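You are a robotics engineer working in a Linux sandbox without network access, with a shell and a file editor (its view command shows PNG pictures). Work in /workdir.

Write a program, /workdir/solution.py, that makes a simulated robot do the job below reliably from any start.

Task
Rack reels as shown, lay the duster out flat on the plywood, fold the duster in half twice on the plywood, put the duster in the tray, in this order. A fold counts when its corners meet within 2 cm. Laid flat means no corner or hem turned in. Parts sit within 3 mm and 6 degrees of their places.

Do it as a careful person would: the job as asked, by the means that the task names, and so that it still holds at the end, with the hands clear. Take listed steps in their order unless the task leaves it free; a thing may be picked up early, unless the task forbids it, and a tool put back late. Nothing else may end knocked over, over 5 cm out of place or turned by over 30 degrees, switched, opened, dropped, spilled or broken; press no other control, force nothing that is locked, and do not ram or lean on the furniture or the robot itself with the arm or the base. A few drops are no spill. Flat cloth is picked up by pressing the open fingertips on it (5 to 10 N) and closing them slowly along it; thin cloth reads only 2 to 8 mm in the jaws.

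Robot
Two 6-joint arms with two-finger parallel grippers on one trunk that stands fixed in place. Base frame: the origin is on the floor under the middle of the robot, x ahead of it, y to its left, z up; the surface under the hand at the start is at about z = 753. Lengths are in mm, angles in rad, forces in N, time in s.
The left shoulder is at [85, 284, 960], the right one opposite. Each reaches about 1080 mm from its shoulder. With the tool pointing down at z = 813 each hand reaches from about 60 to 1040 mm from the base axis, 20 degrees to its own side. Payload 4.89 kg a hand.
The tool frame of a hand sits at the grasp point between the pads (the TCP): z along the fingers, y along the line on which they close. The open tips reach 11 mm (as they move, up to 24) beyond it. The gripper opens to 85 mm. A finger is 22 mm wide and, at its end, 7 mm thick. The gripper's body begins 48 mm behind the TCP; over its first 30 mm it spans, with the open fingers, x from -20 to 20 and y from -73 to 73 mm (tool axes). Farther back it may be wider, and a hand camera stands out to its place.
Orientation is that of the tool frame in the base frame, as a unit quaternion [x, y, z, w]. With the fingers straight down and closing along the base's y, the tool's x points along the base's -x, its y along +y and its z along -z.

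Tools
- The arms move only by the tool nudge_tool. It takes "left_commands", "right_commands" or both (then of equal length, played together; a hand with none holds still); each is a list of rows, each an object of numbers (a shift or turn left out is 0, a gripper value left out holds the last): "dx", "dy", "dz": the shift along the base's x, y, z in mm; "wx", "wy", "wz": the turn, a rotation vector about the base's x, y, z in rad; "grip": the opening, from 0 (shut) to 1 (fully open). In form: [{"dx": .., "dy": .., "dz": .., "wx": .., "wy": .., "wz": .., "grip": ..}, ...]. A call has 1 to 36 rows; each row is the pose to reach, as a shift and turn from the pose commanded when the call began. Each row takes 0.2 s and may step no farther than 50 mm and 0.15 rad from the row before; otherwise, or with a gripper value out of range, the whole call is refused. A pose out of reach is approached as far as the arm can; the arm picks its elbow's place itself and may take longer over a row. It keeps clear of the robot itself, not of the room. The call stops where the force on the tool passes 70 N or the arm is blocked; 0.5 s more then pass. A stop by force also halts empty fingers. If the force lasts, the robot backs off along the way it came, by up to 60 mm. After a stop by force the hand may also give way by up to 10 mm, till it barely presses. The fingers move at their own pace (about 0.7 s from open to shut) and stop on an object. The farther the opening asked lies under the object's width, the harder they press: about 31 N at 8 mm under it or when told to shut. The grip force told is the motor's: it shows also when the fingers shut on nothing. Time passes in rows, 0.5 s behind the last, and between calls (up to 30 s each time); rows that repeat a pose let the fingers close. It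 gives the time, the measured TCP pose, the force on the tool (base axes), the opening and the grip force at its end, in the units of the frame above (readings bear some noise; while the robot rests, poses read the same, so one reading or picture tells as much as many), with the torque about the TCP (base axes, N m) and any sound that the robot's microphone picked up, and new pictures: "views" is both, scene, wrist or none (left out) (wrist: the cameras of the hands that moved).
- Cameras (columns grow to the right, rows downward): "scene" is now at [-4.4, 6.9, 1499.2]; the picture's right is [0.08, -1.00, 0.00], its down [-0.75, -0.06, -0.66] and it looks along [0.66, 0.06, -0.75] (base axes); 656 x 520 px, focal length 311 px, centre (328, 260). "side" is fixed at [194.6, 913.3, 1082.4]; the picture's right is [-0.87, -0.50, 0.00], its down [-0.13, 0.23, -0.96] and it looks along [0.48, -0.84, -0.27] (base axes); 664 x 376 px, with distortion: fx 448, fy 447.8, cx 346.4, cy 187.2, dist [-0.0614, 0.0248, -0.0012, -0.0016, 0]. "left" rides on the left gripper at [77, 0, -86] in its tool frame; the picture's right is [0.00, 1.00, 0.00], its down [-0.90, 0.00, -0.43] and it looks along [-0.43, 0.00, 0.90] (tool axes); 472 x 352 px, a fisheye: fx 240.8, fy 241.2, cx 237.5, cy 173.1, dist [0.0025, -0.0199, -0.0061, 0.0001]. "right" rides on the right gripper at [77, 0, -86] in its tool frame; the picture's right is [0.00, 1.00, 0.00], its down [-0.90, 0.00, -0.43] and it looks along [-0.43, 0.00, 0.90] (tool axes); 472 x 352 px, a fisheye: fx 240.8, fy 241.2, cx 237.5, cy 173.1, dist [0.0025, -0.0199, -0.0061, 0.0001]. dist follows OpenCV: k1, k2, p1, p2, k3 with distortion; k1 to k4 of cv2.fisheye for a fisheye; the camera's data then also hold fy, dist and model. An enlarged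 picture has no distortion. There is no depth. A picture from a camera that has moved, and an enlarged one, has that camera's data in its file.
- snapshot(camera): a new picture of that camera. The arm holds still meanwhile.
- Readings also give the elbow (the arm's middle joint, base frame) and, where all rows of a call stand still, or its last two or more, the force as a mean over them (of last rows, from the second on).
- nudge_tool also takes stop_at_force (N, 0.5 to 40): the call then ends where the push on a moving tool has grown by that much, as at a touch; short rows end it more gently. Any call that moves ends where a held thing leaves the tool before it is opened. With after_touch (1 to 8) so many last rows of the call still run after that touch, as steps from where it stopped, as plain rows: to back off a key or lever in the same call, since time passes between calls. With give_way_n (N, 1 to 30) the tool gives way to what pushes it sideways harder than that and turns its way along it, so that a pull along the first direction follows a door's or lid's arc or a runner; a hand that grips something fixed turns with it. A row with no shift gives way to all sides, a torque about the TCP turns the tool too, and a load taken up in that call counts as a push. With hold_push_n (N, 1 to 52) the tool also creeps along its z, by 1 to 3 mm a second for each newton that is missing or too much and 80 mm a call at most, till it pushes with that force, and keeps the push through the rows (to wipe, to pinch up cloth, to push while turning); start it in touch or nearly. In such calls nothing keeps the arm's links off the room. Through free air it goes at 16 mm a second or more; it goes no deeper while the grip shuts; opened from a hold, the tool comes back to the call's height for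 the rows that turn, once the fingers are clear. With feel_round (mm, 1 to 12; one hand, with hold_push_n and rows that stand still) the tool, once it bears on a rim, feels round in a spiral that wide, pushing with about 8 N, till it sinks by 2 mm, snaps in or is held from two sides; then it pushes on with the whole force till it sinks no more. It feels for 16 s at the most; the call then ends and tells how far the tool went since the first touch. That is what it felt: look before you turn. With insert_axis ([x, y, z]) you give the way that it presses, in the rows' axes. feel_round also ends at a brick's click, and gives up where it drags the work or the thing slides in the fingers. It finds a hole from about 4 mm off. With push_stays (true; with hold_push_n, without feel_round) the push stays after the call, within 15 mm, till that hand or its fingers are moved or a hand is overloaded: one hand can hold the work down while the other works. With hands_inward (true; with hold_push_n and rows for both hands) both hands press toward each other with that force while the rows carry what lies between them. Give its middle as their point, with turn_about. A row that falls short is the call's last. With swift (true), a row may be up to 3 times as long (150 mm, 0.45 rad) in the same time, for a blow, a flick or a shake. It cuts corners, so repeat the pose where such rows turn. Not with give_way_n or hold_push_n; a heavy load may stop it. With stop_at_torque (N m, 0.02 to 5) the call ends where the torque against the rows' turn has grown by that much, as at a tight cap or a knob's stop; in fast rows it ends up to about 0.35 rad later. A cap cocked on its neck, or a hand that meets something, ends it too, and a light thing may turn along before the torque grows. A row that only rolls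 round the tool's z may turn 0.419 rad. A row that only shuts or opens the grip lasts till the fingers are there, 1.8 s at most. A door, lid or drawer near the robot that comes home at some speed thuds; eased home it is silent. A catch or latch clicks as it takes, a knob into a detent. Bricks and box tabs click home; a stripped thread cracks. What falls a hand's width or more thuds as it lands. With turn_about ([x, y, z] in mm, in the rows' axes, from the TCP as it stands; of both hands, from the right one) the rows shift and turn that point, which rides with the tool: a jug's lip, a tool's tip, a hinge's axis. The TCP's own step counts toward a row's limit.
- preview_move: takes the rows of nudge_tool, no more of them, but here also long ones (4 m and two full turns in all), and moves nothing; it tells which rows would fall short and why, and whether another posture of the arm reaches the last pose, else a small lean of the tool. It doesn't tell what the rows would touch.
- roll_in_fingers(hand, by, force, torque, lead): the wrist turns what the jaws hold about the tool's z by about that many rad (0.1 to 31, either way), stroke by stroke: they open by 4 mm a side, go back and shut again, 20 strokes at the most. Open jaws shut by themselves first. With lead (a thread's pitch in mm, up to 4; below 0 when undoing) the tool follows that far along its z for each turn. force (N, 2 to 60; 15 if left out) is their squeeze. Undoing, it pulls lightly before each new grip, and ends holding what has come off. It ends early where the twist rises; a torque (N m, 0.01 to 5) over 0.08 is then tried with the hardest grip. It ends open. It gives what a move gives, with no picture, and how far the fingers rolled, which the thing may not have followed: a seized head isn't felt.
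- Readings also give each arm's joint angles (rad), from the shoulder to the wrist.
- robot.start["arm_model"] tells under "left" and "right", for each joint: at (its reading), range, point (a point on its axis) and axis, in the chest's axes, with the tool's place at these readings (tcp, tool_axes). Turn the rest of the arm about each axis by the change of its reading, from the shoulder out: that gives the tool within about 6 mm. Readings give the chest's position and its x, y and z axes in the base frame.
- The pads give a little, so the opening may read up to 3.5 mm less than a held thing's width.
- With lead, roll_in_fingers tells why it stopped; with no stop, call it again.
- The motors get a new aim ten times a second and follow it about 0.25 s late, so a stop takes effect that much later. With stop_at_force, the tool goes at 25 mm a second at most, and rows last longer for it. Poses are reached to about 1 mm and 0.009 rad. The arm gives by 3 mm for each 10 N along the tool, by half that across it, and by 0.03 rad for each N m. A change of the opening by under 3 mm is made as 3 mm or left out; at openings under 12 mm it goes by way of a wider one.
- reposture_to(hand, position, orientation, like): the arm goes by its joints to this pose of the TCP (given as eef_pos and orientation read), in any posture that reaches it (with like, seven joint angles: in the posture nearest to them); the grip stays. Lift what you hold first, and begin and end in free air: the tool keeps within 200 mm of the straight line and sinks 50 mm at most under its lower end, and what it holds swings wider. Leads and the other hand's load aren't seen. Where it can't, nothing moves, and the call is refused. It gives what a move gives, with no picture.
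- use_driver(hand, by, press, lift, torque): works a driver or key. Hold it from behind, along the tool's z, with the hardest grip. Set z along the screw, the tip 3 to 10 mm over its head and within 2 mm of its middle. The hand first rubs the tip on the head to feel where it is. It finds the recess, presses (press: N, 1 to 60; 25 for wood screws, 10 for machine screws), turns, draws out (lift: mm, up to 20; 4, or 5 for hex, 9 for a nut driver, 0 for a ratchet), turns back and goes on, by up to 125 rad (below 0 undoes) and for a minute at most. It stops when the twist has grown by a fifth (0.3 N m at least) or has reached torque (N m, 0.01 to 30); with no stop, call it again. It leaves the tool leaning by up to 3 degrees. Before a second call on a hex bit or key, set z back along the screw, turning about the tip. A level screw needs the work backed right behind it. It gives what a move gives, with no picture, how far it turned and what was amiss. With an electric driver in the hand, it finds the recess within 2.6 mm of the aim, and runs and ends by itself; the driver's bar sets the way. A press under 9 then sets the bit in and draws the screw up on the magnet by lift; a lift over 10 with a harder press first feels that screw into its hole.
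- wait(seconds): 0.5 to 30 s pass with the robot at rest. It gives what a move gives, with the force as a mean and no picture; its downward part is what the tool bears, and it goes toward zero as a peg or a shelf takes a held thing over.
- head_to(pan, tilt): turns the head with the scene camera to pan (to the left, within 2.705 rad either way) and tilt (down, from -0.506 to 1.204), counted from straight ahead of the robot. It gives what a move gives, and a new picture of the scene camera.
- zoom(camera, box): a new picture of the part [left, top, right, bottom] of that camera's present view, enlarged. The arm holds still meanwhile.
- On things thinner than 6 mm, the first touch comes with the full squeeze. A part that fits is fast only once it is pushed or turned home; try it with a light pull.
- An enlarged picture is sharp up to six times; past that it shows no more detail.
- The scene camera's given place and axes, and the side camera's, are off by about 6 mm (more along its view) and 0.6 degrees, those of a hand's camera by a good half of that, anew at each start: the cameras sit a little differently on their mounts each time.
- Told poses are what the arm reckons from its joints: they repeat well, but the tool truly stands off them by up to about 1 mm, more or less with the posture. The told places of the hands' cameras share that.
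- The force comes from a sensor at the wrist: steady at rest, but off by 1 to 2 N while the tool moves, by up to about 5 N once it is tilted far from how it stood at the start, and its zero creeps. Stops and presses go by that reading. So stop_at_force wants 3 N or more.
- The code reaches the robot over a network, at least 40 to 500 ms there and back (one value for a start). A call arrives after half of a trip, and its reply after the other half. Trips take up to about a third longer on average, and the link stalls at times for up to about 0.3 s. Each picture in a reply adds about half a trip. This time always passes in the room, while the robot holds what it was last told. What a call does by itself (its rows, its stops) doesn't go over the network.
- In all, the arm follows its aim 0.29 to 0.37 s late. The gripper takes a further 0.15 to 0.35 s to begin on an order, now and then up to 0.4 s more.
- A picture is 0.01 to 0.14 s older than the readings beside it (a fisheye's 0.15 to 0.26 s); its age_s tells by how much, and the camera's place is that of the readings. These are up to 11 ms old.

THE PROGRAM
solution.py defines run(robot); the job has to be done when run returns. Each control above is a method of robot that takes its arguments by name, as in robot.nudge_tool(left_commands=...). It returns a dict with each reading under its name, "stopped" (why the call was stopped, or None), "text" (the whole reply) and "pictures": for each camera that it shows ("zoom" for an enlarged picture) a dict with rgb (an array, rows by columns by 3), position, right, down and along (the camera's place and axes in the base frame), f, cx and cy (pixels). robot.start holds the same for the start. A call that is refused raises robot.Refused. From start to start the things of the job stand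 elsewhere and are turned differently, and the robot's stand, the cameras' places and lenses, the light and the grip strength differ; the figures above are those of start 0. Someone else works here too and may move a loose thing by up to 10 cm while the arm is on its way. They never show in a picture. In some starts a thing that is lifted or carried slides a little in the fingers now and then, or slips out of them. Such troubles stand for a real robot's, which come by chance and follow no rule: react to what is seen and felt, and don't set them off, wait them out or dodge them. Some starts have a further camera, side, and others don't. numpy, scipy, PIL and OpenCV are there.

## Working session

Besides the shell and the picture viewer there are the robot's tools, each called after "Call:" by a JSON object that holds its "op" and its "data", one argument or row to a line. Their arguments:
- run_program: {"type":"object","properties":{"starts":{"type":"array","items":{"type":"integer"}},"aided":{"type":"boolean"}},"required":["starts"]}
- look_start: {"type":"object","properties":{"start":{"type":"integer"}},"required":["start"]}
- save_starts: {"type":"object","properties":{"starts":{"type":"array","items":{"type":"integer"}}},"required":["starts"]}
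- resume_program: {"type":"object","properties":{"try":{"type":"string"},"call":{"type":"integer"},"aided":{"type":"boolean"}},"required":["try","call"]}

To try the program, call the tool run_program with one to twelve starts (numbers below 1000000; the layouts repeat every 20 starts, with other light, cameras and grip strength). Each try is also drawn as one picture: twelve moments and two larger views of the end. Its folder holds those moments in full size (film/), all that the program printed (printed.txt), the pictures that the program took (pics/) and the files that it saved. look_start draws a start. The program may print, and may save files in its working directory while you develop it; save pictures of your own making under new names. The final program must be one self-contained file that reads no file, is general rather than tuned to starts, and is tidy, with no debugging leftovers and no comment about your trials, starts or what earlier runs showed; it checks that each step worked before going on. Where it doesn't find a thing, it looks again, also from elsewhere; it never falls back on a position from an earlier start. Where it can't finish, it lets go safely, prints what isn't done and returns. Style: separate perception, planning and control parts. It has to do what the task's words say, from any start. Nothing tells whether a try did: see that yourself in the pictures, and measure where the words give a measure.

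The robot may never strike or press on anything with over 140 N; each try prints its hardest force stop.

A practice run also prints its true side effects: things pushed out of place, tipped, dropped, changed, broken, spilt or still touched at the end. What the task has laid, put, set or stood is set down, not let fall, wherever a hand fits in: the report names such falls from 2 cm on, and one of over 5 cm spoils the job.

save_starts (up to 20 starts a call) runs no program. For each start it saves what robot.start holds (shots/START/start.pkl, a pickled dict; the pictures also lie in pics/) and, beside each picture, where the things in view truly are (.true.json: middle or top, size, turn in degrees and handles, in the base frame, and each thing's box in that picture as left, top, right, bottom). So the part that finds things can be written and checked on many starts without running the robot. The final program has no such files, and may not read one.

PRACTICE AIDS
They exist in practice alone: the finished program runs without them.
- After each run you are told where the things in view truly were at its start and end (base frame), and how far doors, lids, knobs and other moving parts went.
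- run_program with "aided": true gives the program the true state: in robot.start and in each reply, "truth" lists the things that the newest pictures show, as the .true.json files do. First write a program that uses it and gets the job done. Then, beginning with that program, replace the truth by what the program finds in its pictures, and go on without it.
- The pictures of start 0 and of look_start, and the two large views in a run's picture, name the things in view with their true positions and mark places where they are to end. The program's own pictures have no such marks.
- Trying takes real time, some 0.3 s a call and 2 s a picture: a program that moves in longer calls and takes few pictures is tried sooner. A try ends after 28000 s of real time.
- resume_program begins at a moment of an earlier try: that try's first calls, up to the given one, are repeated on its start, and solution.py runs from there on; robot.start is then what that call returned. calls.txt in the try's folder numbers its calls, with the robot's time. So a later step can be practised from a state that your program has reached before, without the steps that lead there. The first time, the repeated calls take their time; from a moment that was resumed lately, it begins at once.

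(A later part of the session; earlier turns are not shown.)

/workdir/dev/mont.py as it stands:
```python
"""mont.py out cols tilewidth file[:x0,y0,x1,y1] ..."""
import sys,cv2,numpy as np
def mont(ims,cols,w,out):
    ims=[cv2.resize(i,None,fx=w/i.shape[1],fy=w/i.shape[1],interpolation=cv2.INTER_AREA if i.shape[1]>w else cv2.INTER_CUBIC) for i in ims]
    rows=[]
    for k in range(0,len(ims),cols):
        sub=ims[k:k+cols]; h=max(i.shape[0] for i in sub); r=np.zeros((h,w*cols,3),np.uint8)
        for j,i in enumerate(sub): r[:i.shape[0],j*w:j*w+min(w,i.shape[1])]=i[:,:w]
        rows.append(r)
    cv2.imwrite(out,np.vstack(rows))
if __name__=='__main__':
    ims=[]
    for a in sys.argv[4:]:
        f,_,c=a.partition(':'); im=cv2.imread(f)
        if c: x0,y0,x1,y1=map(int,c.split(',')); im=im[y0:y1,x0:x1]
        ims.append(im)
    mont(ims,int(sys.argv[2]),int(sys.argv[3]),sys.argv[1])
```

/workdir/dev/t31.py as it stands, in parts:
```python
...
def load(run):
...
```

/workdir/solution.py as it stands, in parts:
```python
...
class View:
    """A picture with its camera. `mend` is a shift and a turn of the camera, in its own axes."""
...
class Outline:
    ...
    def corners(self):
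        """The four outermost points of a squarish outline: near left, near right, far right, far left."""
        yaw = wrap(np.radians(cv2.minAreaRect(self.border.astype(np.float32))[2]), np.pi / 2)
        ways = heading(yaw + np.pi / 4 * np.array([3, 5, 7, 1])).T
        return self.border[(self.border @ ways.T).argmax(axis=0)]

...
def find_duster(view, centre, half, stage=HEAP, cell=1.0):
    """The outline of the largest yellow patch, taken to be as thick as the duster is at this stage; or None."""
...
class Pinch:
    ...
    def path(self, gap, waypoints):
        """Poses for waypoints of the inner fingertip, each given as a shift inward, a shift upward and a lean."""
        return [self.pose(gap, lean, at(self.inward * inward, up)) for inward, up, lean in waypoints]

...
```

Call:
{"op": "run_program", "data": {
  "starts": [8000,8001,8002,8003,8004,8005,8006,8007,8008,8009]
}}

```text
start 8000: the program ran to its end; ended at 460 s after 195 calls; force stops 0; side effects: none; picture: runs/076_start8000/film.png
truly, at the start (base frame, mm): reel rack middle [814.0, 391.0, 795.0], turned 85.0 degrees; large red reel middle [680.0, 369.0, 762.0], turned -77.0 degrees; large green reel middle [678.0, 286.0, 762.0], turned -169.0 degrees; large blue reel middle [671.0, 478.0, 762.0], turned -104.0 degrees; medium red reel middle [599.0, 299.0, 762.0], turned -101.0 degrees; medium green reel middle [498.0, 451.0, 762.0], turned -20.0 degrees; medium blue reel middle [556.0, 372.0, 762.0], turned 31.0 degrees; small red reel middle [507.0, 515.0, 762.0], turned 79.0 degrees; small green reel middle [595.0, 459.0, 762.0], turned 118.0 degrees; small blue reel middle [480.0, 328.0, 762.0], turned -114.0 degrees; duster middle [712.0, 76.0,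 771.0], its own corners [[668.0, 107.0, 756.0], [689.0, 0.0, 756.0], [818.0, -20.0, 758.0], [689.0, 205.0, 757.0]], 36% lying open; plywood top [655.0, 40.0, 753.0], turned -90.0 degrees; tray top [578.0, -302.0, 754.0], turned -90.0 degrees; tray middle [578.0, -302.0, 765.0], turned -90.0 degrees
truly, at the end (base frame, mm): reel rack middle [814.0, 391.0, 795.0], turned 85.0 degrees; large red reel middle [808.0, 316.0, 771.0], turned -96.0 degrees; large green reel middle [814.0, 391.0, 771.0], turned 175.0 degrees; large blue reel middle [820.0, 467.0, 771.0], turned -95.0 degrees; medium red reel middle [808.0, 316.0, 795.0], turned -95.0 degrees; medium green reel middle [815.0, 391.0, 795.0], turned -95.0 degrees; medium blue reel middle [821.0, 467.0, 795.0], turned -5.0 degrees; small red reel middle [808.0, 316.0, 819.0], turned 85.0 degrees; small green reel middle [814.0, 391.0, 819.0], turned 85.0 degrees; small blue reel middle [821.0, 467.0, 819.0], turned -95.0 degrees; duster middle [573.0, -302.0, 765.0], its own corners [[501.0, -377.0, 774.0], [499.0, -370.0, 757.0], [499.0, -384.0, 759.0], [501.0, -386.0, 768.0]], 27% lying open; plywood top [655.0, 40.0, 753.0], turned -90.0 degrees; tray top [578.0, -302.0, 754.0], turned -90.0 degrees; tray middle [578.0, -302.0, 765.0], turned -90.0 degrees; plug middle [716.0, -445.0, 768.0], turned 67.0 degrees; relay middle [736.0, -564.0, 767.0], turned 0.0 degrees
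Setback: a move was cut short: stopped in row 7 (left hand): the held thing left the tool; the commanded pose is now the measured one.
Setback: a reel slipped out of the jaws over its peg.
Setback: a move was cut short: stopped in row 4 (left hand): the held thing left the tool; the commanded pose is now the measured one.
The reels are racked, and the duster lies folded in the tray.

start 8001: the program ran to its end; ended at 361 s after 183 calls; force stops 0; side effects: none; picture: runs/076_start8001/film.png
truly, at the start (base frame, mm): reel rack middle [816.0, 403.0, 795.0], turned -89.0 degrees; large red reel middle [711.0, 414.0, 762.0], turned -96.0 degrees; large green reel middle [688.0, 304.0, 762.0], turned -95.0 degrees; large blue reel middle [710.0, 508.0, 762.0], turned 17.0 degrees; medium red reel middle [590.0, 290.0, 762.0], turned 56.0 degrees; medium green reel middle [637.0, 400.0, 762.0], turned -84.0 degrees; medium blue reel middle [518.0, 312.0, 762.0], turned -92.0 degrees; small red reel middle [567.0, 420.0, 762.0], turned -157.0 degrees; small green reel middle [568.0, 528.0, 762.0], turned 112.0 degrees; small blue reel middle [462.0, 388.0, 762.0], turned -178.0 degrees; duster middle [661.0, -16.0, 770.0], its own corners [[626.0, 27.0, 756.0], [612.0, -80.0, 756.0], [713.0, -141.0, 757.0], [686.0, 120.0, 757.0]], 37% lying open; plywood top [655.0, 40.0, 753.0], turned -90.0 degrees; tray top [567.0, -339.0, 754.0], turned -87.0 degrees; tray middle [567.0, -339.0, 765.0], turned -87.0 degrees
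truly, at the end (base frame, mm): reel rack middle [816.0, 403.0, 795.0], turned -89.0 degrees; large red reel middle [815.0, 479.0, 771.0], turned -89.0 degrees; large green reel middle [817.0, 403.0, 771.0], turned -180.0 degrees; large blue reel middle [817.0, 327.0, 771.0], turned 0.0 degrees; medium red reel middle [815.0, 479.0, 795.0], turned 90.0 degrees; medium green reel middle [817.0, 403.0, 795.0], turned -89.0 degrees; medium blue reel middle [818.0, 328.0, 795.0], turned -90.0 degrees; small red reel middle [815.0, 479.0, 819.0], turned -179.0 degrees; small green reel middle [817.0, 403.0, 819.0], turned 91.0 degrees; small blue reel middle [818.0, 328.0, 819.0], turned -180.0 degrees; duster middle [563.0, -344.0, 765.0], its own corners [[490.0, -416.0, 775.0], [493.0, -419.0, 757.0], [493.0, -430.0, 760.0], [493.0, -429.0, 768.0]], 27% lying open; plywood top [655.0, 40.0, 753.0], turned -90.0 degrees; tray top [567.0, -339.0, 754.0], turned -87.0 degrees; tray middle [567.0, -339.0, 765.0], turned -87.0 degrees; plug middle [716.0, -445.0, 768.0], turned 67.0 degrees; relay middle [736.0, -564.0, 767.0], turned 0.0 degrees
Setback: the jaws did not close on the large green reel.
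The reels are racked, and the duster lies folded in the tray.

start 8002: the program ran to its end; ended at 405 s after 180 calls; force stops 0; side effects: none; picture: runs/076_start8002/film.png
truly, at the start (base frame, mm): reel rack middle [839.0, 442.0, 795.0], turned -86.0 degrees; large red reel middle [729.0, 441.0, 762.0], turned -90.0 degrees; large green reel middle [710.0, 355.0, 762.0], turned -88.0 degrees; large blue reel middle [729.0, 540.0, 762.0], turned -77.0 degrees; medium red reel middle [555.0, 321.0, 764.0], turned 141.0 degrees; medium green reel middle [610.0, 566.0, 762.0], turned -7.0 degrees; medium blue reel middle [619.0, 463.0, 762.0], turned -75.0 degrees; small red reel middle [537.0, 562.0, 762.0], turned -83.0 degrees; small green reel middle [538.0, 485.0, 762.0], turned 32.0 degrees; small blue reel middle [530.0, 390.0, 762.0], turned -67.0 degrees; duster middle [719.0, 55.0, 771.0], its own corners [[683.0, 93.0, 756.0], [662.0, -6.0, 756.0], [779.0, -77.0, 757.0], [744.0, 188.0, 757.0]], 37% lying open; plywood top [705.0, 90.0, 753.0], turned -90.0 degrees; tray top [628.0, -252.0, 754.0], turned -90.0 degrees; tray middle [628.0, -252.0, 765.0], turned -90.0 degrees
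truly, at the end (base frame, mm): reel rack middle [839.0, 442.0, 795.0], turned -86.0 degrees; large red reel middle [835.0, 518.0, 771.0], turned -87.0 degrees; large green reel middle [839.0, 442.0, 771.0], turned -87.0 degrees; large blue reel middle [844.0, 366.0, 771.0], turned -86.0 degrees; medium red reel middle [835.0, 518.0, 795.0], turned -177.0 degrees; medium green reel middle [840.0, 443.0, 795.0], turned 3.0 degrees; medium blue reel middle [843.0, 366.0, 795.0], turned -86.0 degrees; small red reel middle [835.0, 518.0, 819.0], turned -87.0 degrees; small green reel middle [839.0, 443.0, 819.0], turned 93.0 degrees; small blue reel middle [844.0, 366.0, 819.0], turned -87.0 degrees; duster middle [621.0, -255.0, 766.0], its own corners [[544.0, -323.0, 774.0], [548.0, -331.0, 757.0], [551.0, -338.0, 763.0], [547.0, -336.0, 767.0]], 26% lying open; plywood top [705.0, 90.0, 753.0], turned -90.0 degrees; tray top [628.0, -252.0, 754.0], turned -90.0 degrees; tray middle [628.0, -252.0, 765.0], turned -90.0 degrees
Setback: the jaws did not close on the medium green reel.
The reels are racked, and the duster lies folded in the tray.

start 8003: the program ran to its end; ended at 446 s after 200 calls; force stops 0; side effects: none; picture: runs/076_start8003/film.png
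truly, at the start (base frame, mm): reel rack middle [793.0, 405.0, 795.0], turned -85.0 degrees; large red reel middle [680.0, 416.0, 762.0], turned -90.0 degrees; large green reel middle [680.0, 336.0, 762.0], turned -110.0 degrees; large blue reel middle [694.0, 507.0, 762.0], turned -13.0 degrees; medium red reel middle [494.0, 350.0, 762.0], turned -160.0 degrees; medium green reel middle [560.0, 564.0, 762.0], turned 139.0 degrees; medium blue reel middle [588.0, 357.0, 762.0], turned 129.0 degrees; small red reel middle [476.0, 526.0, 762.0], turned -122.0 degrees; small green reel middle [506.0, 456.0, 762.0], turned -148.0 degrees; small blue reel middle [569.0, 488.0, 762.0], turned -174.0 degrees; duster middle [689.0, 13.0, 770.0], its own corners [[655.0, 57.0, 756.0], [635.0, -48.0, 756.0], [732.0, -119.0, 757.0], [728.0, 149.0, 757.0]], 37% lying open; plywood top [655.0, 40.0, 753.0], turned -90.0 degrees; tray top [569.0, -343.0, 754.0], turned -88.0 degrees; tray middle [569.0, -343.0, 765.0], turned -88.0 degrees
truly, at the end (base frame, mm): reel rack middle [793.0, 405.0, 795.0], turned -85.0 degrees; large red reel middle [786.0, 482.0, 771.0], turned -84.0 degrees; large green reel middle [793.0, 405.0, 771.0], turned -85.0 degrees; large blue reel middle [799.0, 329.0, 771.0], turned 6.0 degrees; medium red reel middle [786.0, 482.0, 795.0], turned -176.0 degrees; medium green reel middle [793.0, 405.0, 795.0], turned -176.0 degrees; medium blue reel middle [800.0, 329.0, 795.0], turned 94.0 degrees; small red reel middle [786.0, 482.0, 819.0], turned -85.0 degrees; small green reel middle [794.0, 405.0, 819.0], turned -176.0 degrees; small blue reel middle [801.0, 330.0, 819.0], turned -175.0 degrees; duster middle [559.0, -348.0, 766.0],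 its own corners [[486.0, -421.0, 775.0], [487.0, -423.0, 757.0], [488.0, -432.0, 761.0], [489.0, -432.0, 767.0]], 26% lying open; plywood top [655.0, 40.0, 753.0], turned -90.0 degrees; tray top [569.0, -343.0, 754.0], turned -88.0 degrees; tray middle [569.0, -343.0, 765.0], turned -88.0 degrees; plug middle [716.0, -445.0, 768.0], turned 67.0 degrees; relay middle [736.0, -564.0, 767.0], turned 0.0 degrees
Setback: a move was cut short: stopped in row 6 (left hand): the held thing left the tool; the commanded pose is now the measured one.
Setback: a move was cut short: stopped in row 4 (left hand): the held thing left the tool; the commanded pose is now the measured one.
The reels are racked, and the duster lies folded in the tray.

start 8004: the program ran to its end; ended at 320 s after 172 calls; force stops 0; side effects: none; picture: runs/076_start8004/film.png
truly, at the start (base frame, mm): reel rack middle [755.0, 445.0, 795.0], turned -90.0 degrees; large red reel middle [606.0, 436.0, 762.0], turned 66.0 degrees; large green reel middle [855.0, 474.0, 762.0], turned -68.0 degrees; large blue reel middle [650.0, 568.0, 762.0], turned -104.0 degrees; medium red reel middle [604.0, 357.0, 762.0], turned -105.0 degrees; medium green reel middle [569.0, 532.0, 762.0], turned -92.0 degrees; medium blue reel middle [501.0, 456.0, 762.0], turned -111.0 degrees; small red reel middle [576.0, 594.0, 762.0], turned -161.0 degrees; small green reel middle [491.0, 350.0, 762.0], turned -130.0 degrees; small blue reel middle [513.0, 576.0, 762.0], turned 89.0 degrees; duster middle [703.0, 48.0, 771.0], its own corners [[658.0, 71.0, 756.0], [674.0, -30.0, 756.0], [806.0, -53.0, 756.0], [679.0, 180.0, 757.0]], 37% lying open; plywood top [655.0, 90.0, 753.0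], turned -90.0 degrees; tray top [566.0, -268.0, 754.0], turned -90.0 degrees; tray middle [566.0, -268.0, 765.0], turned -90.0 degrees; shard middle [808.0, -276.0, 757.0], turned 147.0 degrees
truly, at the end (base frame, mm): reel rack middle [755.0, 445.0, 795.0], turned -90.0 degrees; large red reel middle [756.0, 521.0, 771.0], turned 0.0 degrees; large green reel middle [755.0, 445.0, 771.0], turned -90.0 degrees; large blue reel middle [755.0, 370.0, 771.0], turned -90.0 degrees; medium red reel middle [756.0, 521.0, 795.0], turned -90.0 degrees; medium green reel middle [755.0, 446.0, 795.0], turned -90.0 degrees; medium blue reel middle [755.0, 370.0, 795.0], turned -90.0 degrees; small red reel middle [756.0, 521.0, 819.0], turned 179.0 degrees; small green reel middle [756.0, 446.0, 819.0], turned -91.0 degrees; small blue reel middle [756.0, 370.0, 819.0], turned 90.0 degrees; duster middle [565.0, -267.0, 765.0], its own corners [[492.0, -336.0, 776.0], [490.0, -343.0, 757.0], [493.0, -351.0, 764.0], [490.0, -350.0, 772.0]], 26% lying open; plywood top [655.0, 90.0, 753.0], turned -90.0 degrees; tray top [566.0, -268.0, 754.0], turned -90.0 degrees; tray middle [566.0, -268.0, 765.0], turned -90.0 degrees; plug middle [716.0, -395.0, 768.0], turned 67.0 degrees; relay middle [736.0, -514.0, 767.0], turned 0.0 degrees
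The reels are racked, and the duster lies folded in the tray.

start 8005: the program ran to its end; ended at 376 s after 199 calls; force stops 0; side effects: none; picture: runs/076_start8005/film.png
truly, at the start (base frame, mm): reel rack middle [753.0, 402.0, 795.0], turned -94.0 degrees; large red reel middle [641.0, 426.0, 762.0], turned -72.0 degrees; large green reel middle [620.0, 327.0, 762.0], turned -79.0 degrees; large blue reel middle [634.0, 522.0, 762.0], turned 55.0 degrees; medium red reel middle [510.0, 314.0, 762.0], turned -3.0 degrees; medium green reel middle [451.0, 465.0, 762.0], turned -84.0 degrees; medium blue reel middle [433.0, 535.0, 762.0], turned 21.0 degrees; small red reel middle [530.0, 420.0, 762.0], turned -31.0 degrees; small green reel middle [530.0, 482.0, 762.0], turned 163.0 degrees; small blue reel middle [440.0, 363.0, 762.0], turned -61.0 degrees; duster middle [650.0, 16.0, 770.0], its own corners [[617.0, 61.0, 756.0], [594.0, -44.0, 756.0], [702.0, -116.0, 757.0], [686.0, 147.0, 758.0]], 38% lying open; plywood top [605.0, 40.0, 753.0], turned -90.0 degrees; tray top [522.0, -309.0, 754.0], turned -87.0 degrees; tray middle [522.0, -309.0, 765.0], turned -87.0 degrees
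truly, at the end (base frame, mm): reel rack middle [753.0, 402.0, 795.0], turned -94.0 degrees; large red reel middle [758.0, 478.0, 771.0], turned -95.0 degrees; large green reel middle [752.0, 402.0, 771.0], turned -95.0 degrees; large blue reel middle [747.0, 326.0, 771.0], turned 86.0 degrees; medium red reel middle [758.0, 478.0, 795.0], turned -5.0 degrees; medium green reel middle [753.0, 402.0, 795.0], turned -94.0 degrees; medium blue reel middle [748.0, 326.0, 795.0], turned 86.0 degrees; small red reel middle [759.0, 477.0, 819.0], turned -4.0 degrees; small green reel middle [753.0, 402.0, 819.0], turned 176.0 degrees; small blue reel middle [748.0, 326.0, 819.0], turned -93.0 degrees; duster middle [508.0, -311.0, 766.0], its own corners [[441.0, -389.0, 775.0], [439.0, -389.0, 758.0], [444.0, -398.0, 761.0], [444.0, -400.0, 769.0]], 26% lying open; plywood top [605.0, 40.0, 753.0], turned -90.0 degrees; tray top [522.0, -309.0, 754.0], turned -87.0 degrees; tray middle [522.0, -309.0, 765.0], turned -87.0 degrees; plug middle [666.0, -445.0, 768.0], turned 67.0 degrees; wire coil middle [728.0, -448.0, 800.0], turned -83.0 degrees
Setback: a move was cut short: stopped in row 6 (left hand): the held thing left the tool; the commanded pose is now the measured one.
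Setback: a move was cut short: stopped in row 10 (left hand): the held thing left the tool; the commanded pose is now the measured one.
The reels are racked, and the duster lies folded in the tray.

start 8006: the program ran to its end; ended at 370 s after 171 calls; force stops 0; side effects: none; picture: runs/076_start8006/film.png
truly, at the start (base frame, mm): reel rack middle [810.0, 194.0, 797.0], turned -98.0 degrees; large red reel middle [445.0, 281.0, 762.0], turned -31.0 degrees; large green reel middle [642.0, 168.0, 762.0], turned -92.0 degrees; large blue reel middle [598.0, 355.0, 762.0], turned 10.0 degrees; medium red reel middle [545.0, 127.0, 762.0], turned -144.0 degrees; medium green reel middle [692.0, 265.0, 762.0], turned 172.0 degrees; medium blue reel middle [545.0, 236.0, 762.0], turned -143.0 degrees; small red reel middle [490.0, 390.0, 762.0], turned 52.0 degrees; small green reel middle [724.0, 378.0, 762.0], turned -28.0 degrees; small blue reel middle [460.0, 171.0, 762.0], turned -57.0 degrees; duster middle [751.0, -142.0, 771.0], its own corners [[703.0, -99.0, 756.0], [703.0, -211.0, 756.0], [808.0, -257.0, 758.0], [763.0, -2.0, 762.0]], 36% lying open; plywood top [655.0, -110.0, 753.0], turned -90.0 degrees; tray top [578.0, -452.0, 754.0], turned -90.0 degrees; tray middle [578.0, -452.0, 765.0], turned -90.0 degrees; shard middle [808.0, -476.0, 757.0], turned 147.0 degrees; shard middle [783.0, -516.0, 754.0], turned 168.0 degrees
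truly, at the end (base frame, mm): reel rack middle [810.0, 193.0, 797.0], turned -98.0 degrees; large red reel middle [821.0, 268.0, 771.0], turned -7.0 degrees; large green reel middle [810.0, 192.0, 773.0], turned -98.0 degrees; large blue reel middle [800.0, 117.0, 774.0], turned -7.0 degrees; medium red reel middle [821.0, 268.0, 795.0], turned 172.0 degrees; medium green reel middle [811.0, 193.0, 797.0], turned 172.0 degrees; medium blue reel middle [800.0, 118.0, 798.0], turned 172.0 degrees; small red reel middle [822.0, 269.0, 819.0], turned 82.0 degrees; small green reel middle [811.0, 193.0, 821.0], turned -8.0 degrees; small blue reel middle [799.0, 118.0, 822.0], turned -99.0 degrees; duster middle [573.0, -451.0, 765.0], its own corners [[497.0, -520.0, 775.0], [499.0, -524.0, 757.0], [499.0, -533.0, 761.0], [498.0, -531.0, 768.0]], 26% lying open; plywood top [655.0, -110.0, 753.0], turned -90.0 degrees; tray top [578.0, -452.0, 754.0], turned -90.0 degrees; tray middle [578.0, -452.0, 765.0], turned -90.0 degrees; plug middle [716.0, -595.0, 768.0], turned 67.0 degrees; wire coil middle [778.0, -598.0, 800.0], turned -83.0 degrees
The reels are racked, and the duster lies folded in the tray.

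start 8007: the program ran to its end; ended at 380 s after 179 calls; force stops 0; side effects: none; picture: runs/076_start8007/film.png
truly, at the start (base frame, mm): reel rack middle [743.0, 297.0, 795.0], turned 88.0 degrees; large red reel middle [625.0, 305.0, 762.0], turned -119.0 degrees; large green reel middle [584.0, 201.0, 762.0], turned -57.0 degrees; large blue reel middle [636.0, 417.0, 762.0], turned -7.0 degrees; medium red reel middle [472.0, 404.0, 762.0], turned -54.0 degrees; medium green reel middle [543.0, 439.0, 762.0], turned -96.0 degrees; medium blue reel middle [840.0, 285.0, 762.0], turned 47.0 degrees; small red reel middle [550.0, 315.0, 762.0], turned -114.0 degrees; small green reel middle [485.0, 244.0, 762.0], turned 23.0 degrees; small blue reel middle [494.0, 167.0, 763.0], turned -39.0 degrees; duster middle [711.0, -8.0, 771.0], its own corners [[673.0, 35.0, 756.0], [668.0, -77.0, 759.0], [769.0, -127.0, 757.0], [720.0, 129.0, 757.0]], 36% lying open; plywood top [655.0, -60.0, 753.0], turned -90.0 degrees; tray top [563.0, -404.0, 754.0], turned -88.0 degrees; tray middle [563.0, -404.0, 765.0], turned -88.0 degrees
truly, at the end (base frame, mm): reel rack middle [743.0, 297.0, 795.0], turned 88.0 degrees; large red reel middle [740.0, 222.0, 771.0], turned -93.0 degrees; large green reel middle [743.0, 298.0, 771.0], turned -93.0 degrees; large blue reel middle [745.0, 374.0, 771.0], turned -3.0 degrees; medium red reel middle [741.0, 221.0, 795.0], turned -93.0 degrees; medium green reel middle [744.0, 298.0, 795.0], turned -93.0 degrees; medium blue reel middle [746.0, 374.0, 795.0], turned 87.0 degrees; small red reel middle [741.0, 221.0, 819.0], turned -93.0 degrees; small green reel middle [744.0, 298.0, 819.0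], turned -2.0 degrees; small blue reel middle [746.0, 374.0, 819.0], turned -3.0 degrees; duster middle [556.0, -404.0, 766.0], its own corners [[484.0, -478.0, 774.0], [484.0, -480.0, 757.0], [488.0, -487.0, 761.0], [486.0, -489.0, 769.0]], 27% lying open; plywood top [655.0, -60.0, 753.0], turned -90.0 degrees; tray top [563.0, -404.0, 754.0], turned -88.0 degrees; tray middle [563.0, -404.0, 765.0], turned -88.0 degrees; plug middle [716.0, -545.0, 768.0], turned 67.0 degrees; wire coil middle [779.0, -548.0, 800.0], turned -83.0 degrees
Setback: the fingers met something on their way down to a reel.
The reels are racked, and the duster lies folded in the tray.

start 8008: the program ran to its end; ended at 423 s after 182 calls; force stops 0; side effects: none; picture: runs/076_start8008/film.png
truly, at the start (base frame, mm): reel rack middle [699.0, 345.0, 795.0], turned 69.0 degrees; large red reel middle [485.0, 346.0, 762.0], turned 70.0 degrees; large green reel middle [544.0, 249.0, 762.0], turned -93.0 degrees; large blue reel middle [568.0, 444.0, 762.0], turned -81.0 degrees; medium red reel middle [472.0, 254.0, 762.0], turned -87.0 degrees; medium green reel middle [472.0, 451.0, 762.0], turned -14.0 degrees; medium blue reel middle [360.0, 450.0, 762.0], turned -10.0 degrees; small red reel middle [375.0, 268.0, 762.0], turned -126.0 degrees; small green reel middle [412.0, 345.0, 762.0], turned -106.0 degrees; small blue reel middle [353.0, 378.0, 762.0], turned -166.0 degrees; duster middle [558.0, -7.0, 771.0], its own corners [[507.0, 24.0, 756.0], [526.0, -88.0, 761.0], [656.0, -113.0, 757.0], [571.0, 138.0, 757.0]], 38% lying open; plywood top [555.0, -10.0, 753.0], turned -90.0 degrees; tray top [471.0, -384.0, 754.0], turned -89.0 degrees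; tray middle [471.0, -384.0, 765.0], turned -89.0 degrees; shard middle [708.0, -376.0, 757.0], turned 147.0 degrees; shard middle [683.0, -416.0, 754.0], turned 168.0 degrees
truly, at the end (base frame, mm): reel rack middle [699.0, 345.0, 795.0], turned 69.0 degrees; large red reel middle [672.0, 274.0, 771.0], turned 69.0 degrees; large green reel middle [699.0, 345.0, 771.0], turned -112.0 degrees; large blue reel middle [726.0, 416.0, 771.0], turned -111.0 degrees; medium red reel middle [672.0, 274.0, 795.0], turned -111.0 degrees; medium green reel middle [700.0, 345.0, 795.0], turned -22.0 degrees; medium blue reel middle [726.0, 416.0, 795.0], turned -21.0 degrees; small red reel middle [672.0, 274.0, 819.0], turned -111.0 degrees; small green reel middle [700.0, 345.0, 819.0], turned -111.0 degrees; small blue reel middle [727.0, 416.0, 819.0], turned 159.0 degrees; duster middle [466.0, -388.0, 765.0], its own corners [[391.0, -457.0, 776.0], [392.0, -457.0, 757.0], [391.0, -468.0, 762.0], [394.0, -468.0, 774.0]], 26% lying open; plywood top [555.0, -10.0, 753.0], turned -90.0 degrees; tray top [471.0, -384.0, 754.0], turned -89.0 degrees; tray middle [471.0, -384.0, 765.0], turned -89.0 degrees; plug middle [616.0, -495.0, 768.0], turned 67.0 degrees; wire coil middle [678.0, -498.0, 800.0], turned -83.0 degrees
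Setback: the jaws did not close on the large red reel.
The reels are racked, and the duster lies folded in the tray.

start 8009: the program ran to its end; ended at 371 s after 172 calls; force stops 0; side effects: none; picture: runs/076_start8009/film.png
truly, at the start (base frame, mm): reel rack middle [771.0, 270.0, 795.0], turned 99.0 degrees; large red reel middle [666.0, 289.0, 762.0], turned -89.0 degrees; large green reel middle [630.0, 215.0, 762.0], turned -85.0 degrees; large blue reel middle [665.0, 391.0, 762.0], turned -104.0 degrees; medium red reel middle [551.0, 210.0, 762.0], turned -167.0 degrees; medium green reel middle [576.0, 380.0, 762.0], turned -90.0 degrees; medium blue reel middle [474.0, 438.0, 762.0], turned -160.0 degrees; small red reel middle [543.0, 441.0, 762.0], turned 73.0 degrees; small green reel middle [598.0, 285.0, 762.0], turned -49.0 degrees; small blue reel middle [485.0, 229.0, 762.0], turned -67.0 degrees; duster middle [637.0, -82.0, 771.0], its own corners [[573.0, -51.0, 756.0], [613.0, -161.0, 756.0], [718.0, -189.0, 756.0], [599.0, 39.0, 756.0]], 34% lying open; plywood top [655.0, -60.0, 753.0], turned -90.0 degrees; tray top [578.0, -402.0, 754.0], turned -90.0 degrees; tray middle [578.0, -402.0, 765.0], turned -90.0 degrees; shard middle [808.0, -426.0, 757.0], turned 147.0 degrees; shard middle [783.0, -466.0, 754.0], turned 168.0 degrees
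truly, at the end (base frame, mm): reel rack middle [771.0, 270.0, 795.0], turned 99.0 degrees; large red reel middle [784.0, 196.0, 771.0], turned -81.0 degrees; large green reel middle [771.0, 271.0, 771.0], turned -81.0 degrees; large blue reel middle [759.0, 346.0, 771.0], turned -81.0 degrees; medium red reel middle [784.0, 196.0, 795.0], turned -171.0 degrees; medium green reel middle [772.0, 271.0, 795.0], turned -81.0 degrees; medium blue reel middle [760.0, 345.0, 795.0], turned -171.0 degrees; small red reel middle [783.0, 196.0, 819.0], turned 98.0 degrees; small green reel middle [772.0, 271.0, 819.0], turned -80.0 degrees; small blue reel middle [760.0, 345.0, 819.0], turned -81.0 degrees; duster middle [567.0, -408.0, 766.0], its own corners [[496.0, -480.0, 776.0], [492.0, -479.0, 757.0], [495.0, -488.0, 762.0], [495.0, -491.0, 772.0]], 26% lying open; plywood top [655.0, -60.0, 753.0], turned -90.0 degrees; tray top [578.0, -402.0, 754.0], turned -90.0 degrees; tray middle [578.0, -402.0, 765.0], turned -90.0 degrees; plug middle [716.0, -545.0, 768.0], turned 67.0 degrees; wire coil middle [778.0, -548.0, 800.0], turned -83.0 degrees
The reels are racked, and the duster lies folded in the tray.
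```

```bash
cd /workdir && python3 - <<'E'
import numpy as np, itertools
C={8000:[[501,-377,774],[499,-370,757],[499,-384,759],[501,-386,768]],
8001:[[490,-416,775],[493,-419,757],[493,-430,760],[493,-429,768]],
8002:[[544,-323,774],[548,-331,757],[551,-338,763],[547,-336,767]],
8003:[[486,-421,775],[487,-423,757],[488,-432,761],[489,-432,767]],
8004:[[492,-336,776],[490,-343,757],[493,-351,764],[490,-350,772]],
8005:[[441,-389,775],[439,-389,758],[444,-398,761],[444,-400,769]],
8006:[[497,-520,775],[499,-524,757],[499,-533,761],[498,-531,768]],
8007:[[484,-478,774],[484,-480,757],[488,-487,761],[486,-489,769]],
8008:[[391,-457,776],[392,-457,757],[391,-468,762],[394,-468,774]],
8009:[[496,-480,776],[492,-479,757],[495,-488,762],[495,-491,772]]}
for k,c in C.items():
    c=np.array(c,float)
    print(k,'plan %.1f'%max(np.linalg.norm((a-b)[:2]) for a,b in itertools.combinations(c,2)),'3D %.1f'%max(np.linalg.norm(a-b) for a,b in itertools.combinations(c,2)))
# reels: rack middle, yaw; reels large r,g,b, medium r,g,b, small r,g,b
R={8000:((814,391),85,[(808,316,-96),(814,391,175),(820,467,-95),(808,316,-95),(815,391,-95),(821,467,-5),(808,316,85),(814,391,85),(821,467,-95)]),
8001:((816,403),-89,[(815,479,-89),(817,403,-180),(817,327,0),(815,479,90),(817,403,-89),(818,328,-90),(815,479,-179),(817,403,91),(818,328,-180)]),
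8002:((839,442),-86,[(835,518,-87),(839,442,-87),(844,366,-86),(835,518,-177),(840,443,3),(843,366,-86),(835,518,-87),(839,443,93),(844,366,-87)]),
8003:((793,405),-85,[(786,482,-84),(793,405,-85),(799,329,6),(786,482,-176),(793,405,-176),(800,329,94),(786,482,-85),(794,405,-176),(801,330,-175)]),
8004:((755,445),-90,[(756,521,0),(755,445,-90),(755,370,-90),(756,521,-90),(755,446,-90),(755,370,-90),(756,521,179),(756,446,-91),(756,370,90)]),
8005:((753,402),-94,[(758,478,-95),(752,402,-95),(747,326,86),(758,478,-5),(753,402,-94),(748,326,86),(759,477,-4),(753,402,176),(748,326,-93)]),
8006:((810,193),-98,[(821,268,-7),(810,192,-98),(800,117,-7),(821,268,172),(811,193,172),(800,118,172),(822,269,82),(811,193,-8),(799,118,-99)]),
8007:((743,297),88,[(740,222,-93),(743,298,-93),(745,374,-3),(741,221,-93),(744,298,-93),(746,374,87),(741,221,-93),(744,298,-2),(746,374,-3)]),
8008:((699,345),69,[(672,274,69),(699,345,-112),(726,416,-111),(672,274,-111),(700,345,-22),(726,416,-21),(672,274,-111),(700,345,-111),(727,416,159)]),
8009:((771,270),99,[(784,196,-81),(771,271,-81),(759,346,-81),(784,196,-171),(772,271,-81),(760,345,-171),(783,196,98),(772,271,-80),(760,345,-81)])}
for k,(m,y,rs) in R.items():
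    h=np.array([np.cos(np.radians(y)),np.sin(np.radians(y))])
    e=[np.linalg.norm(np.array(r[:2])-(np.array(m)+h*76*(i%3-1))) for i,r in enumerate(rs)]
    a=[abs((r[2]-y+45)%90-45) for r in rs]
    print(k,'reels: max %.1f mm, %d deg'%(max(e),max(a)))
E
python3 dev/stages.py 076; cat dev/stages.py
```

```text
8000 plan 16.1 3D 19.5
8001 plan 14.3 3D 20.7
8002 plan 16.6 3D 19.9
8003 plan 11.4 3D 18.1
8004 plan 15.0 3D 20.3
8005 plan 12.1 3D 17.1
8006 plan 13.2 3D 19.2
8007 plan 11.2 3D 17.1
8008 plan 11.4 3D 20.3
8009 plan 12.4 3D 19.4
8000 reels: max 1.0 mm, 1 deg
8001 reels: max 1.2 mm, 1 deg
8002 reels: max 1.4 mm, 1 deg
8003 reels: max 1.5 mm, 1 deg
8004 reels: max 1.4 mm, 1 deg
8005 reels: max 1.1 mm, 1 deg
8006 reels: max 1.6 mm, 1 deg
8007 reels: max 1.4 mm, 1 deg
8008 reels: max 1.0 mm, 1 deg
8009 reels: max 1.5 mm, 1 deg
import sys,glob,json,cv2,numpy as np
sys.path.insert(0,'/workdir'); sys.path.insert(0,'/workdir/dev')
import solution as S
from mont import mont
def view(f):
    j=json.load(open(f[:-3]+'json')); j['rgb']=cv2.imread(f)[...,::-1]
    return S.View(j)
rows=[]
for d in sorted(glob.glob(f'runs/{sys.argv[1]}_start*')):
    Z=sorted(glob.glob(d+'/pics/*_zoom.png'))
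    if not Z: continue
    pick=[Z[-5],Z[-4],Z[-3],Z[-1]]; t=[]
    for st,f in enumerate(pick,1):
        v=view(f); c=v.position[:2]+[100,0]
        o=S.find_duster(v,c,330,st)
        if o is None: t.append(np.zeros((230,230,3),np.uint8)); continue
        half=190 if st<3 else 125
        p=S.PlanView(v,o.middle,half,753+(5,5,11,22,22)[st],0.5)
        im=np.clip(p.rgb,0,255).astype(np.uint8)[...,::-1].copy()
        cv2.line(im,(20,im.shape[0]-15),(60,im.shape[0]-15),(255,0,255),6)
        im=cv2.resize(im,(230,230),interpolation=cv2.INTER_AREA)
        cv2.putText(im,d.split('start')[1]+(' ok' if o.has_shape(st) else ' ??'),(4,14),0,0.5,(255,255,255),2); t.append(im)
    rows+=t
mont(rows,8,230,'dev/o.png')
```

View /workdir/dev/o.png

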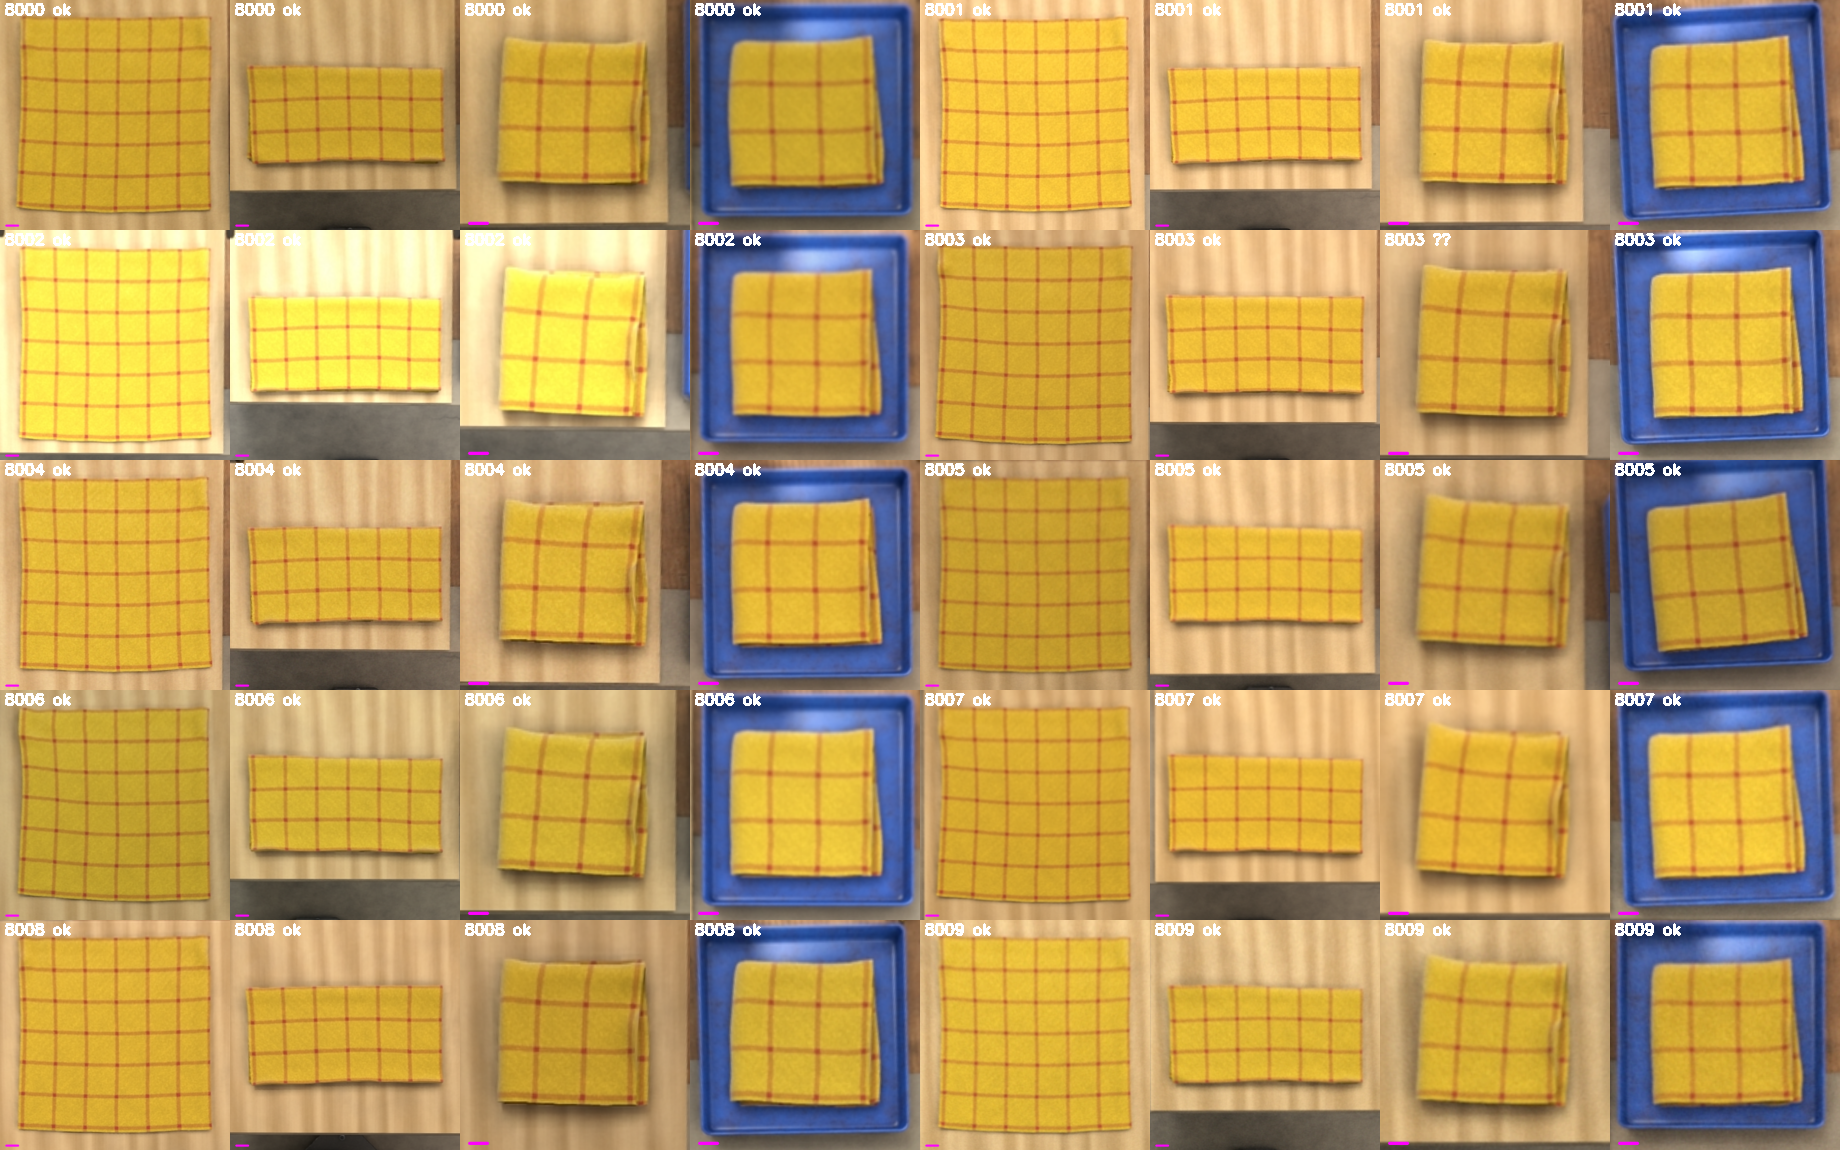

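```bash
cd /workdir
ls runs/076_start8000 | head; sed -n 1,6p runs/076_start8000/calls.txt | cut -c1-260
for s in 8000 8003 8005 8007; do echo == $s; grep -n -i -E "left the tool|thud" runs/076_start$s/calls.txt | cut -c1-260; grep -n "head_to" runs/076_start$s/calls.txt | cut -c1-100; done
python3 - <<'E'
import sys,glob,json,cv2,numpy as np
sys.path.insert(0,'/workdir')
import solution as S
f=sorted(glob.glob('runs/076_start8003/pics/*_zoom.png'))[-3]
j=json.load(open(f[:-3]+'json')); j['rgb']=cv2.imread(f)[...,::-1]
v=S.View(j); o=S.find_duster(v,v.position[:2]+[100,0],330,3); c=o.corners()
print(np.linalg.norm(c-np.roll(c,-1,0),axis=1).round(1), np.linalg.norm(c[:2]-c[2:],axis=1).round(1), round(o.area/312**2,4))
E
```

```text
calls.txt
film
film.png
pics
printed.txt
solution.py
1 3.1 s nudge_tool
2 4.9 s nudge_tool
3 5.3 s zoom
4 7.3 s nudge_tool
5 7.8 s zoom
6 14.0 s nudge_tool
== 8000
149:149 327.4 s head_to
182:182 424.0 s head_to
== 8003
152:152 314.5 s head_to
186:186 409.1 s head_to
== 8005
152:152 264.0 s head_to
185:185 343.4 s head_to
== 8007
132:132 254.9 s head_to
166:166 347.6 s head_to
[160.1 152.3 151.  154.4] [217.  219.7] 0.2624
```

View /workdir/runs/076_start8000/film.png

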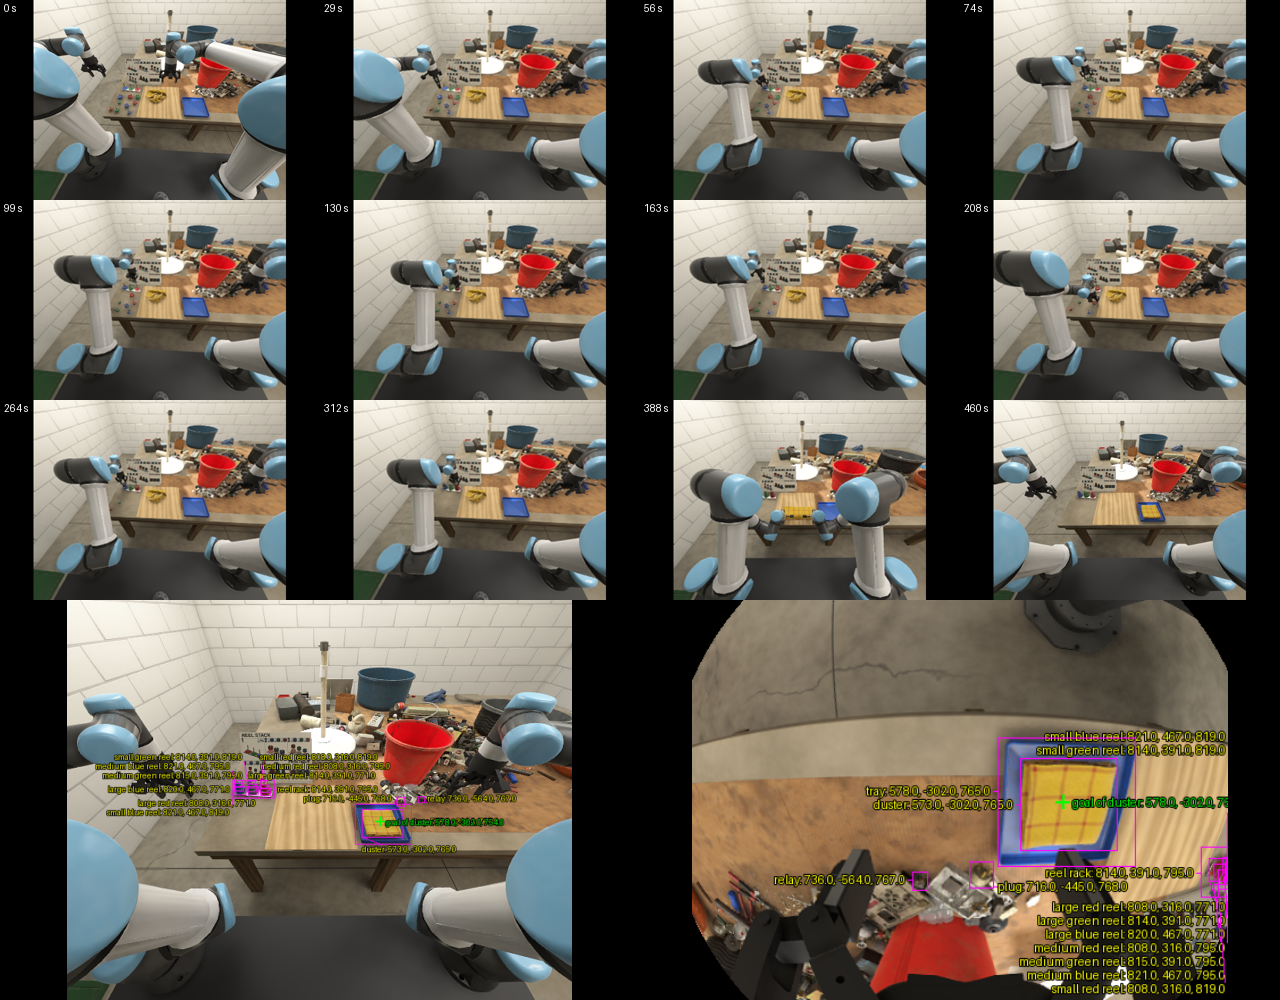

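```bash
cd /workdir && cmp solution.py runs/076_start8000/solution.py && cmp solution.py runs/069_start7010/solution.py && echo "identical to both tried batches"; grep -n -i -E "\bopen\(|imread|imwrite|np\.(load|save)|pickle|truth|TODO|debug|start [0-9]" solution.py; python3 -m py_compile solution.py && echo compiles; cat runs/069_start*/printed.txt runs/076_start*/printed.txt | sed -E 's/row [0-9]+/row N/; s/(large|medium|small) (red|green|blue) //' | sort | uniq -c
```

```text
identical to both tried batches
compiles
      7 Setback: a move was cut short: stopped in row N (left hand): the held thing left the tool; the commanded pose is now the measured one.
      1 Setback: a reel slipped out of the jaws over its peg.
      1 Setback: the fingers met something on their way down to a reel.
      6 Setback: the jaws did not close on the reel.
     20 The reels are racked, and the duster lies folded in the tray.
```

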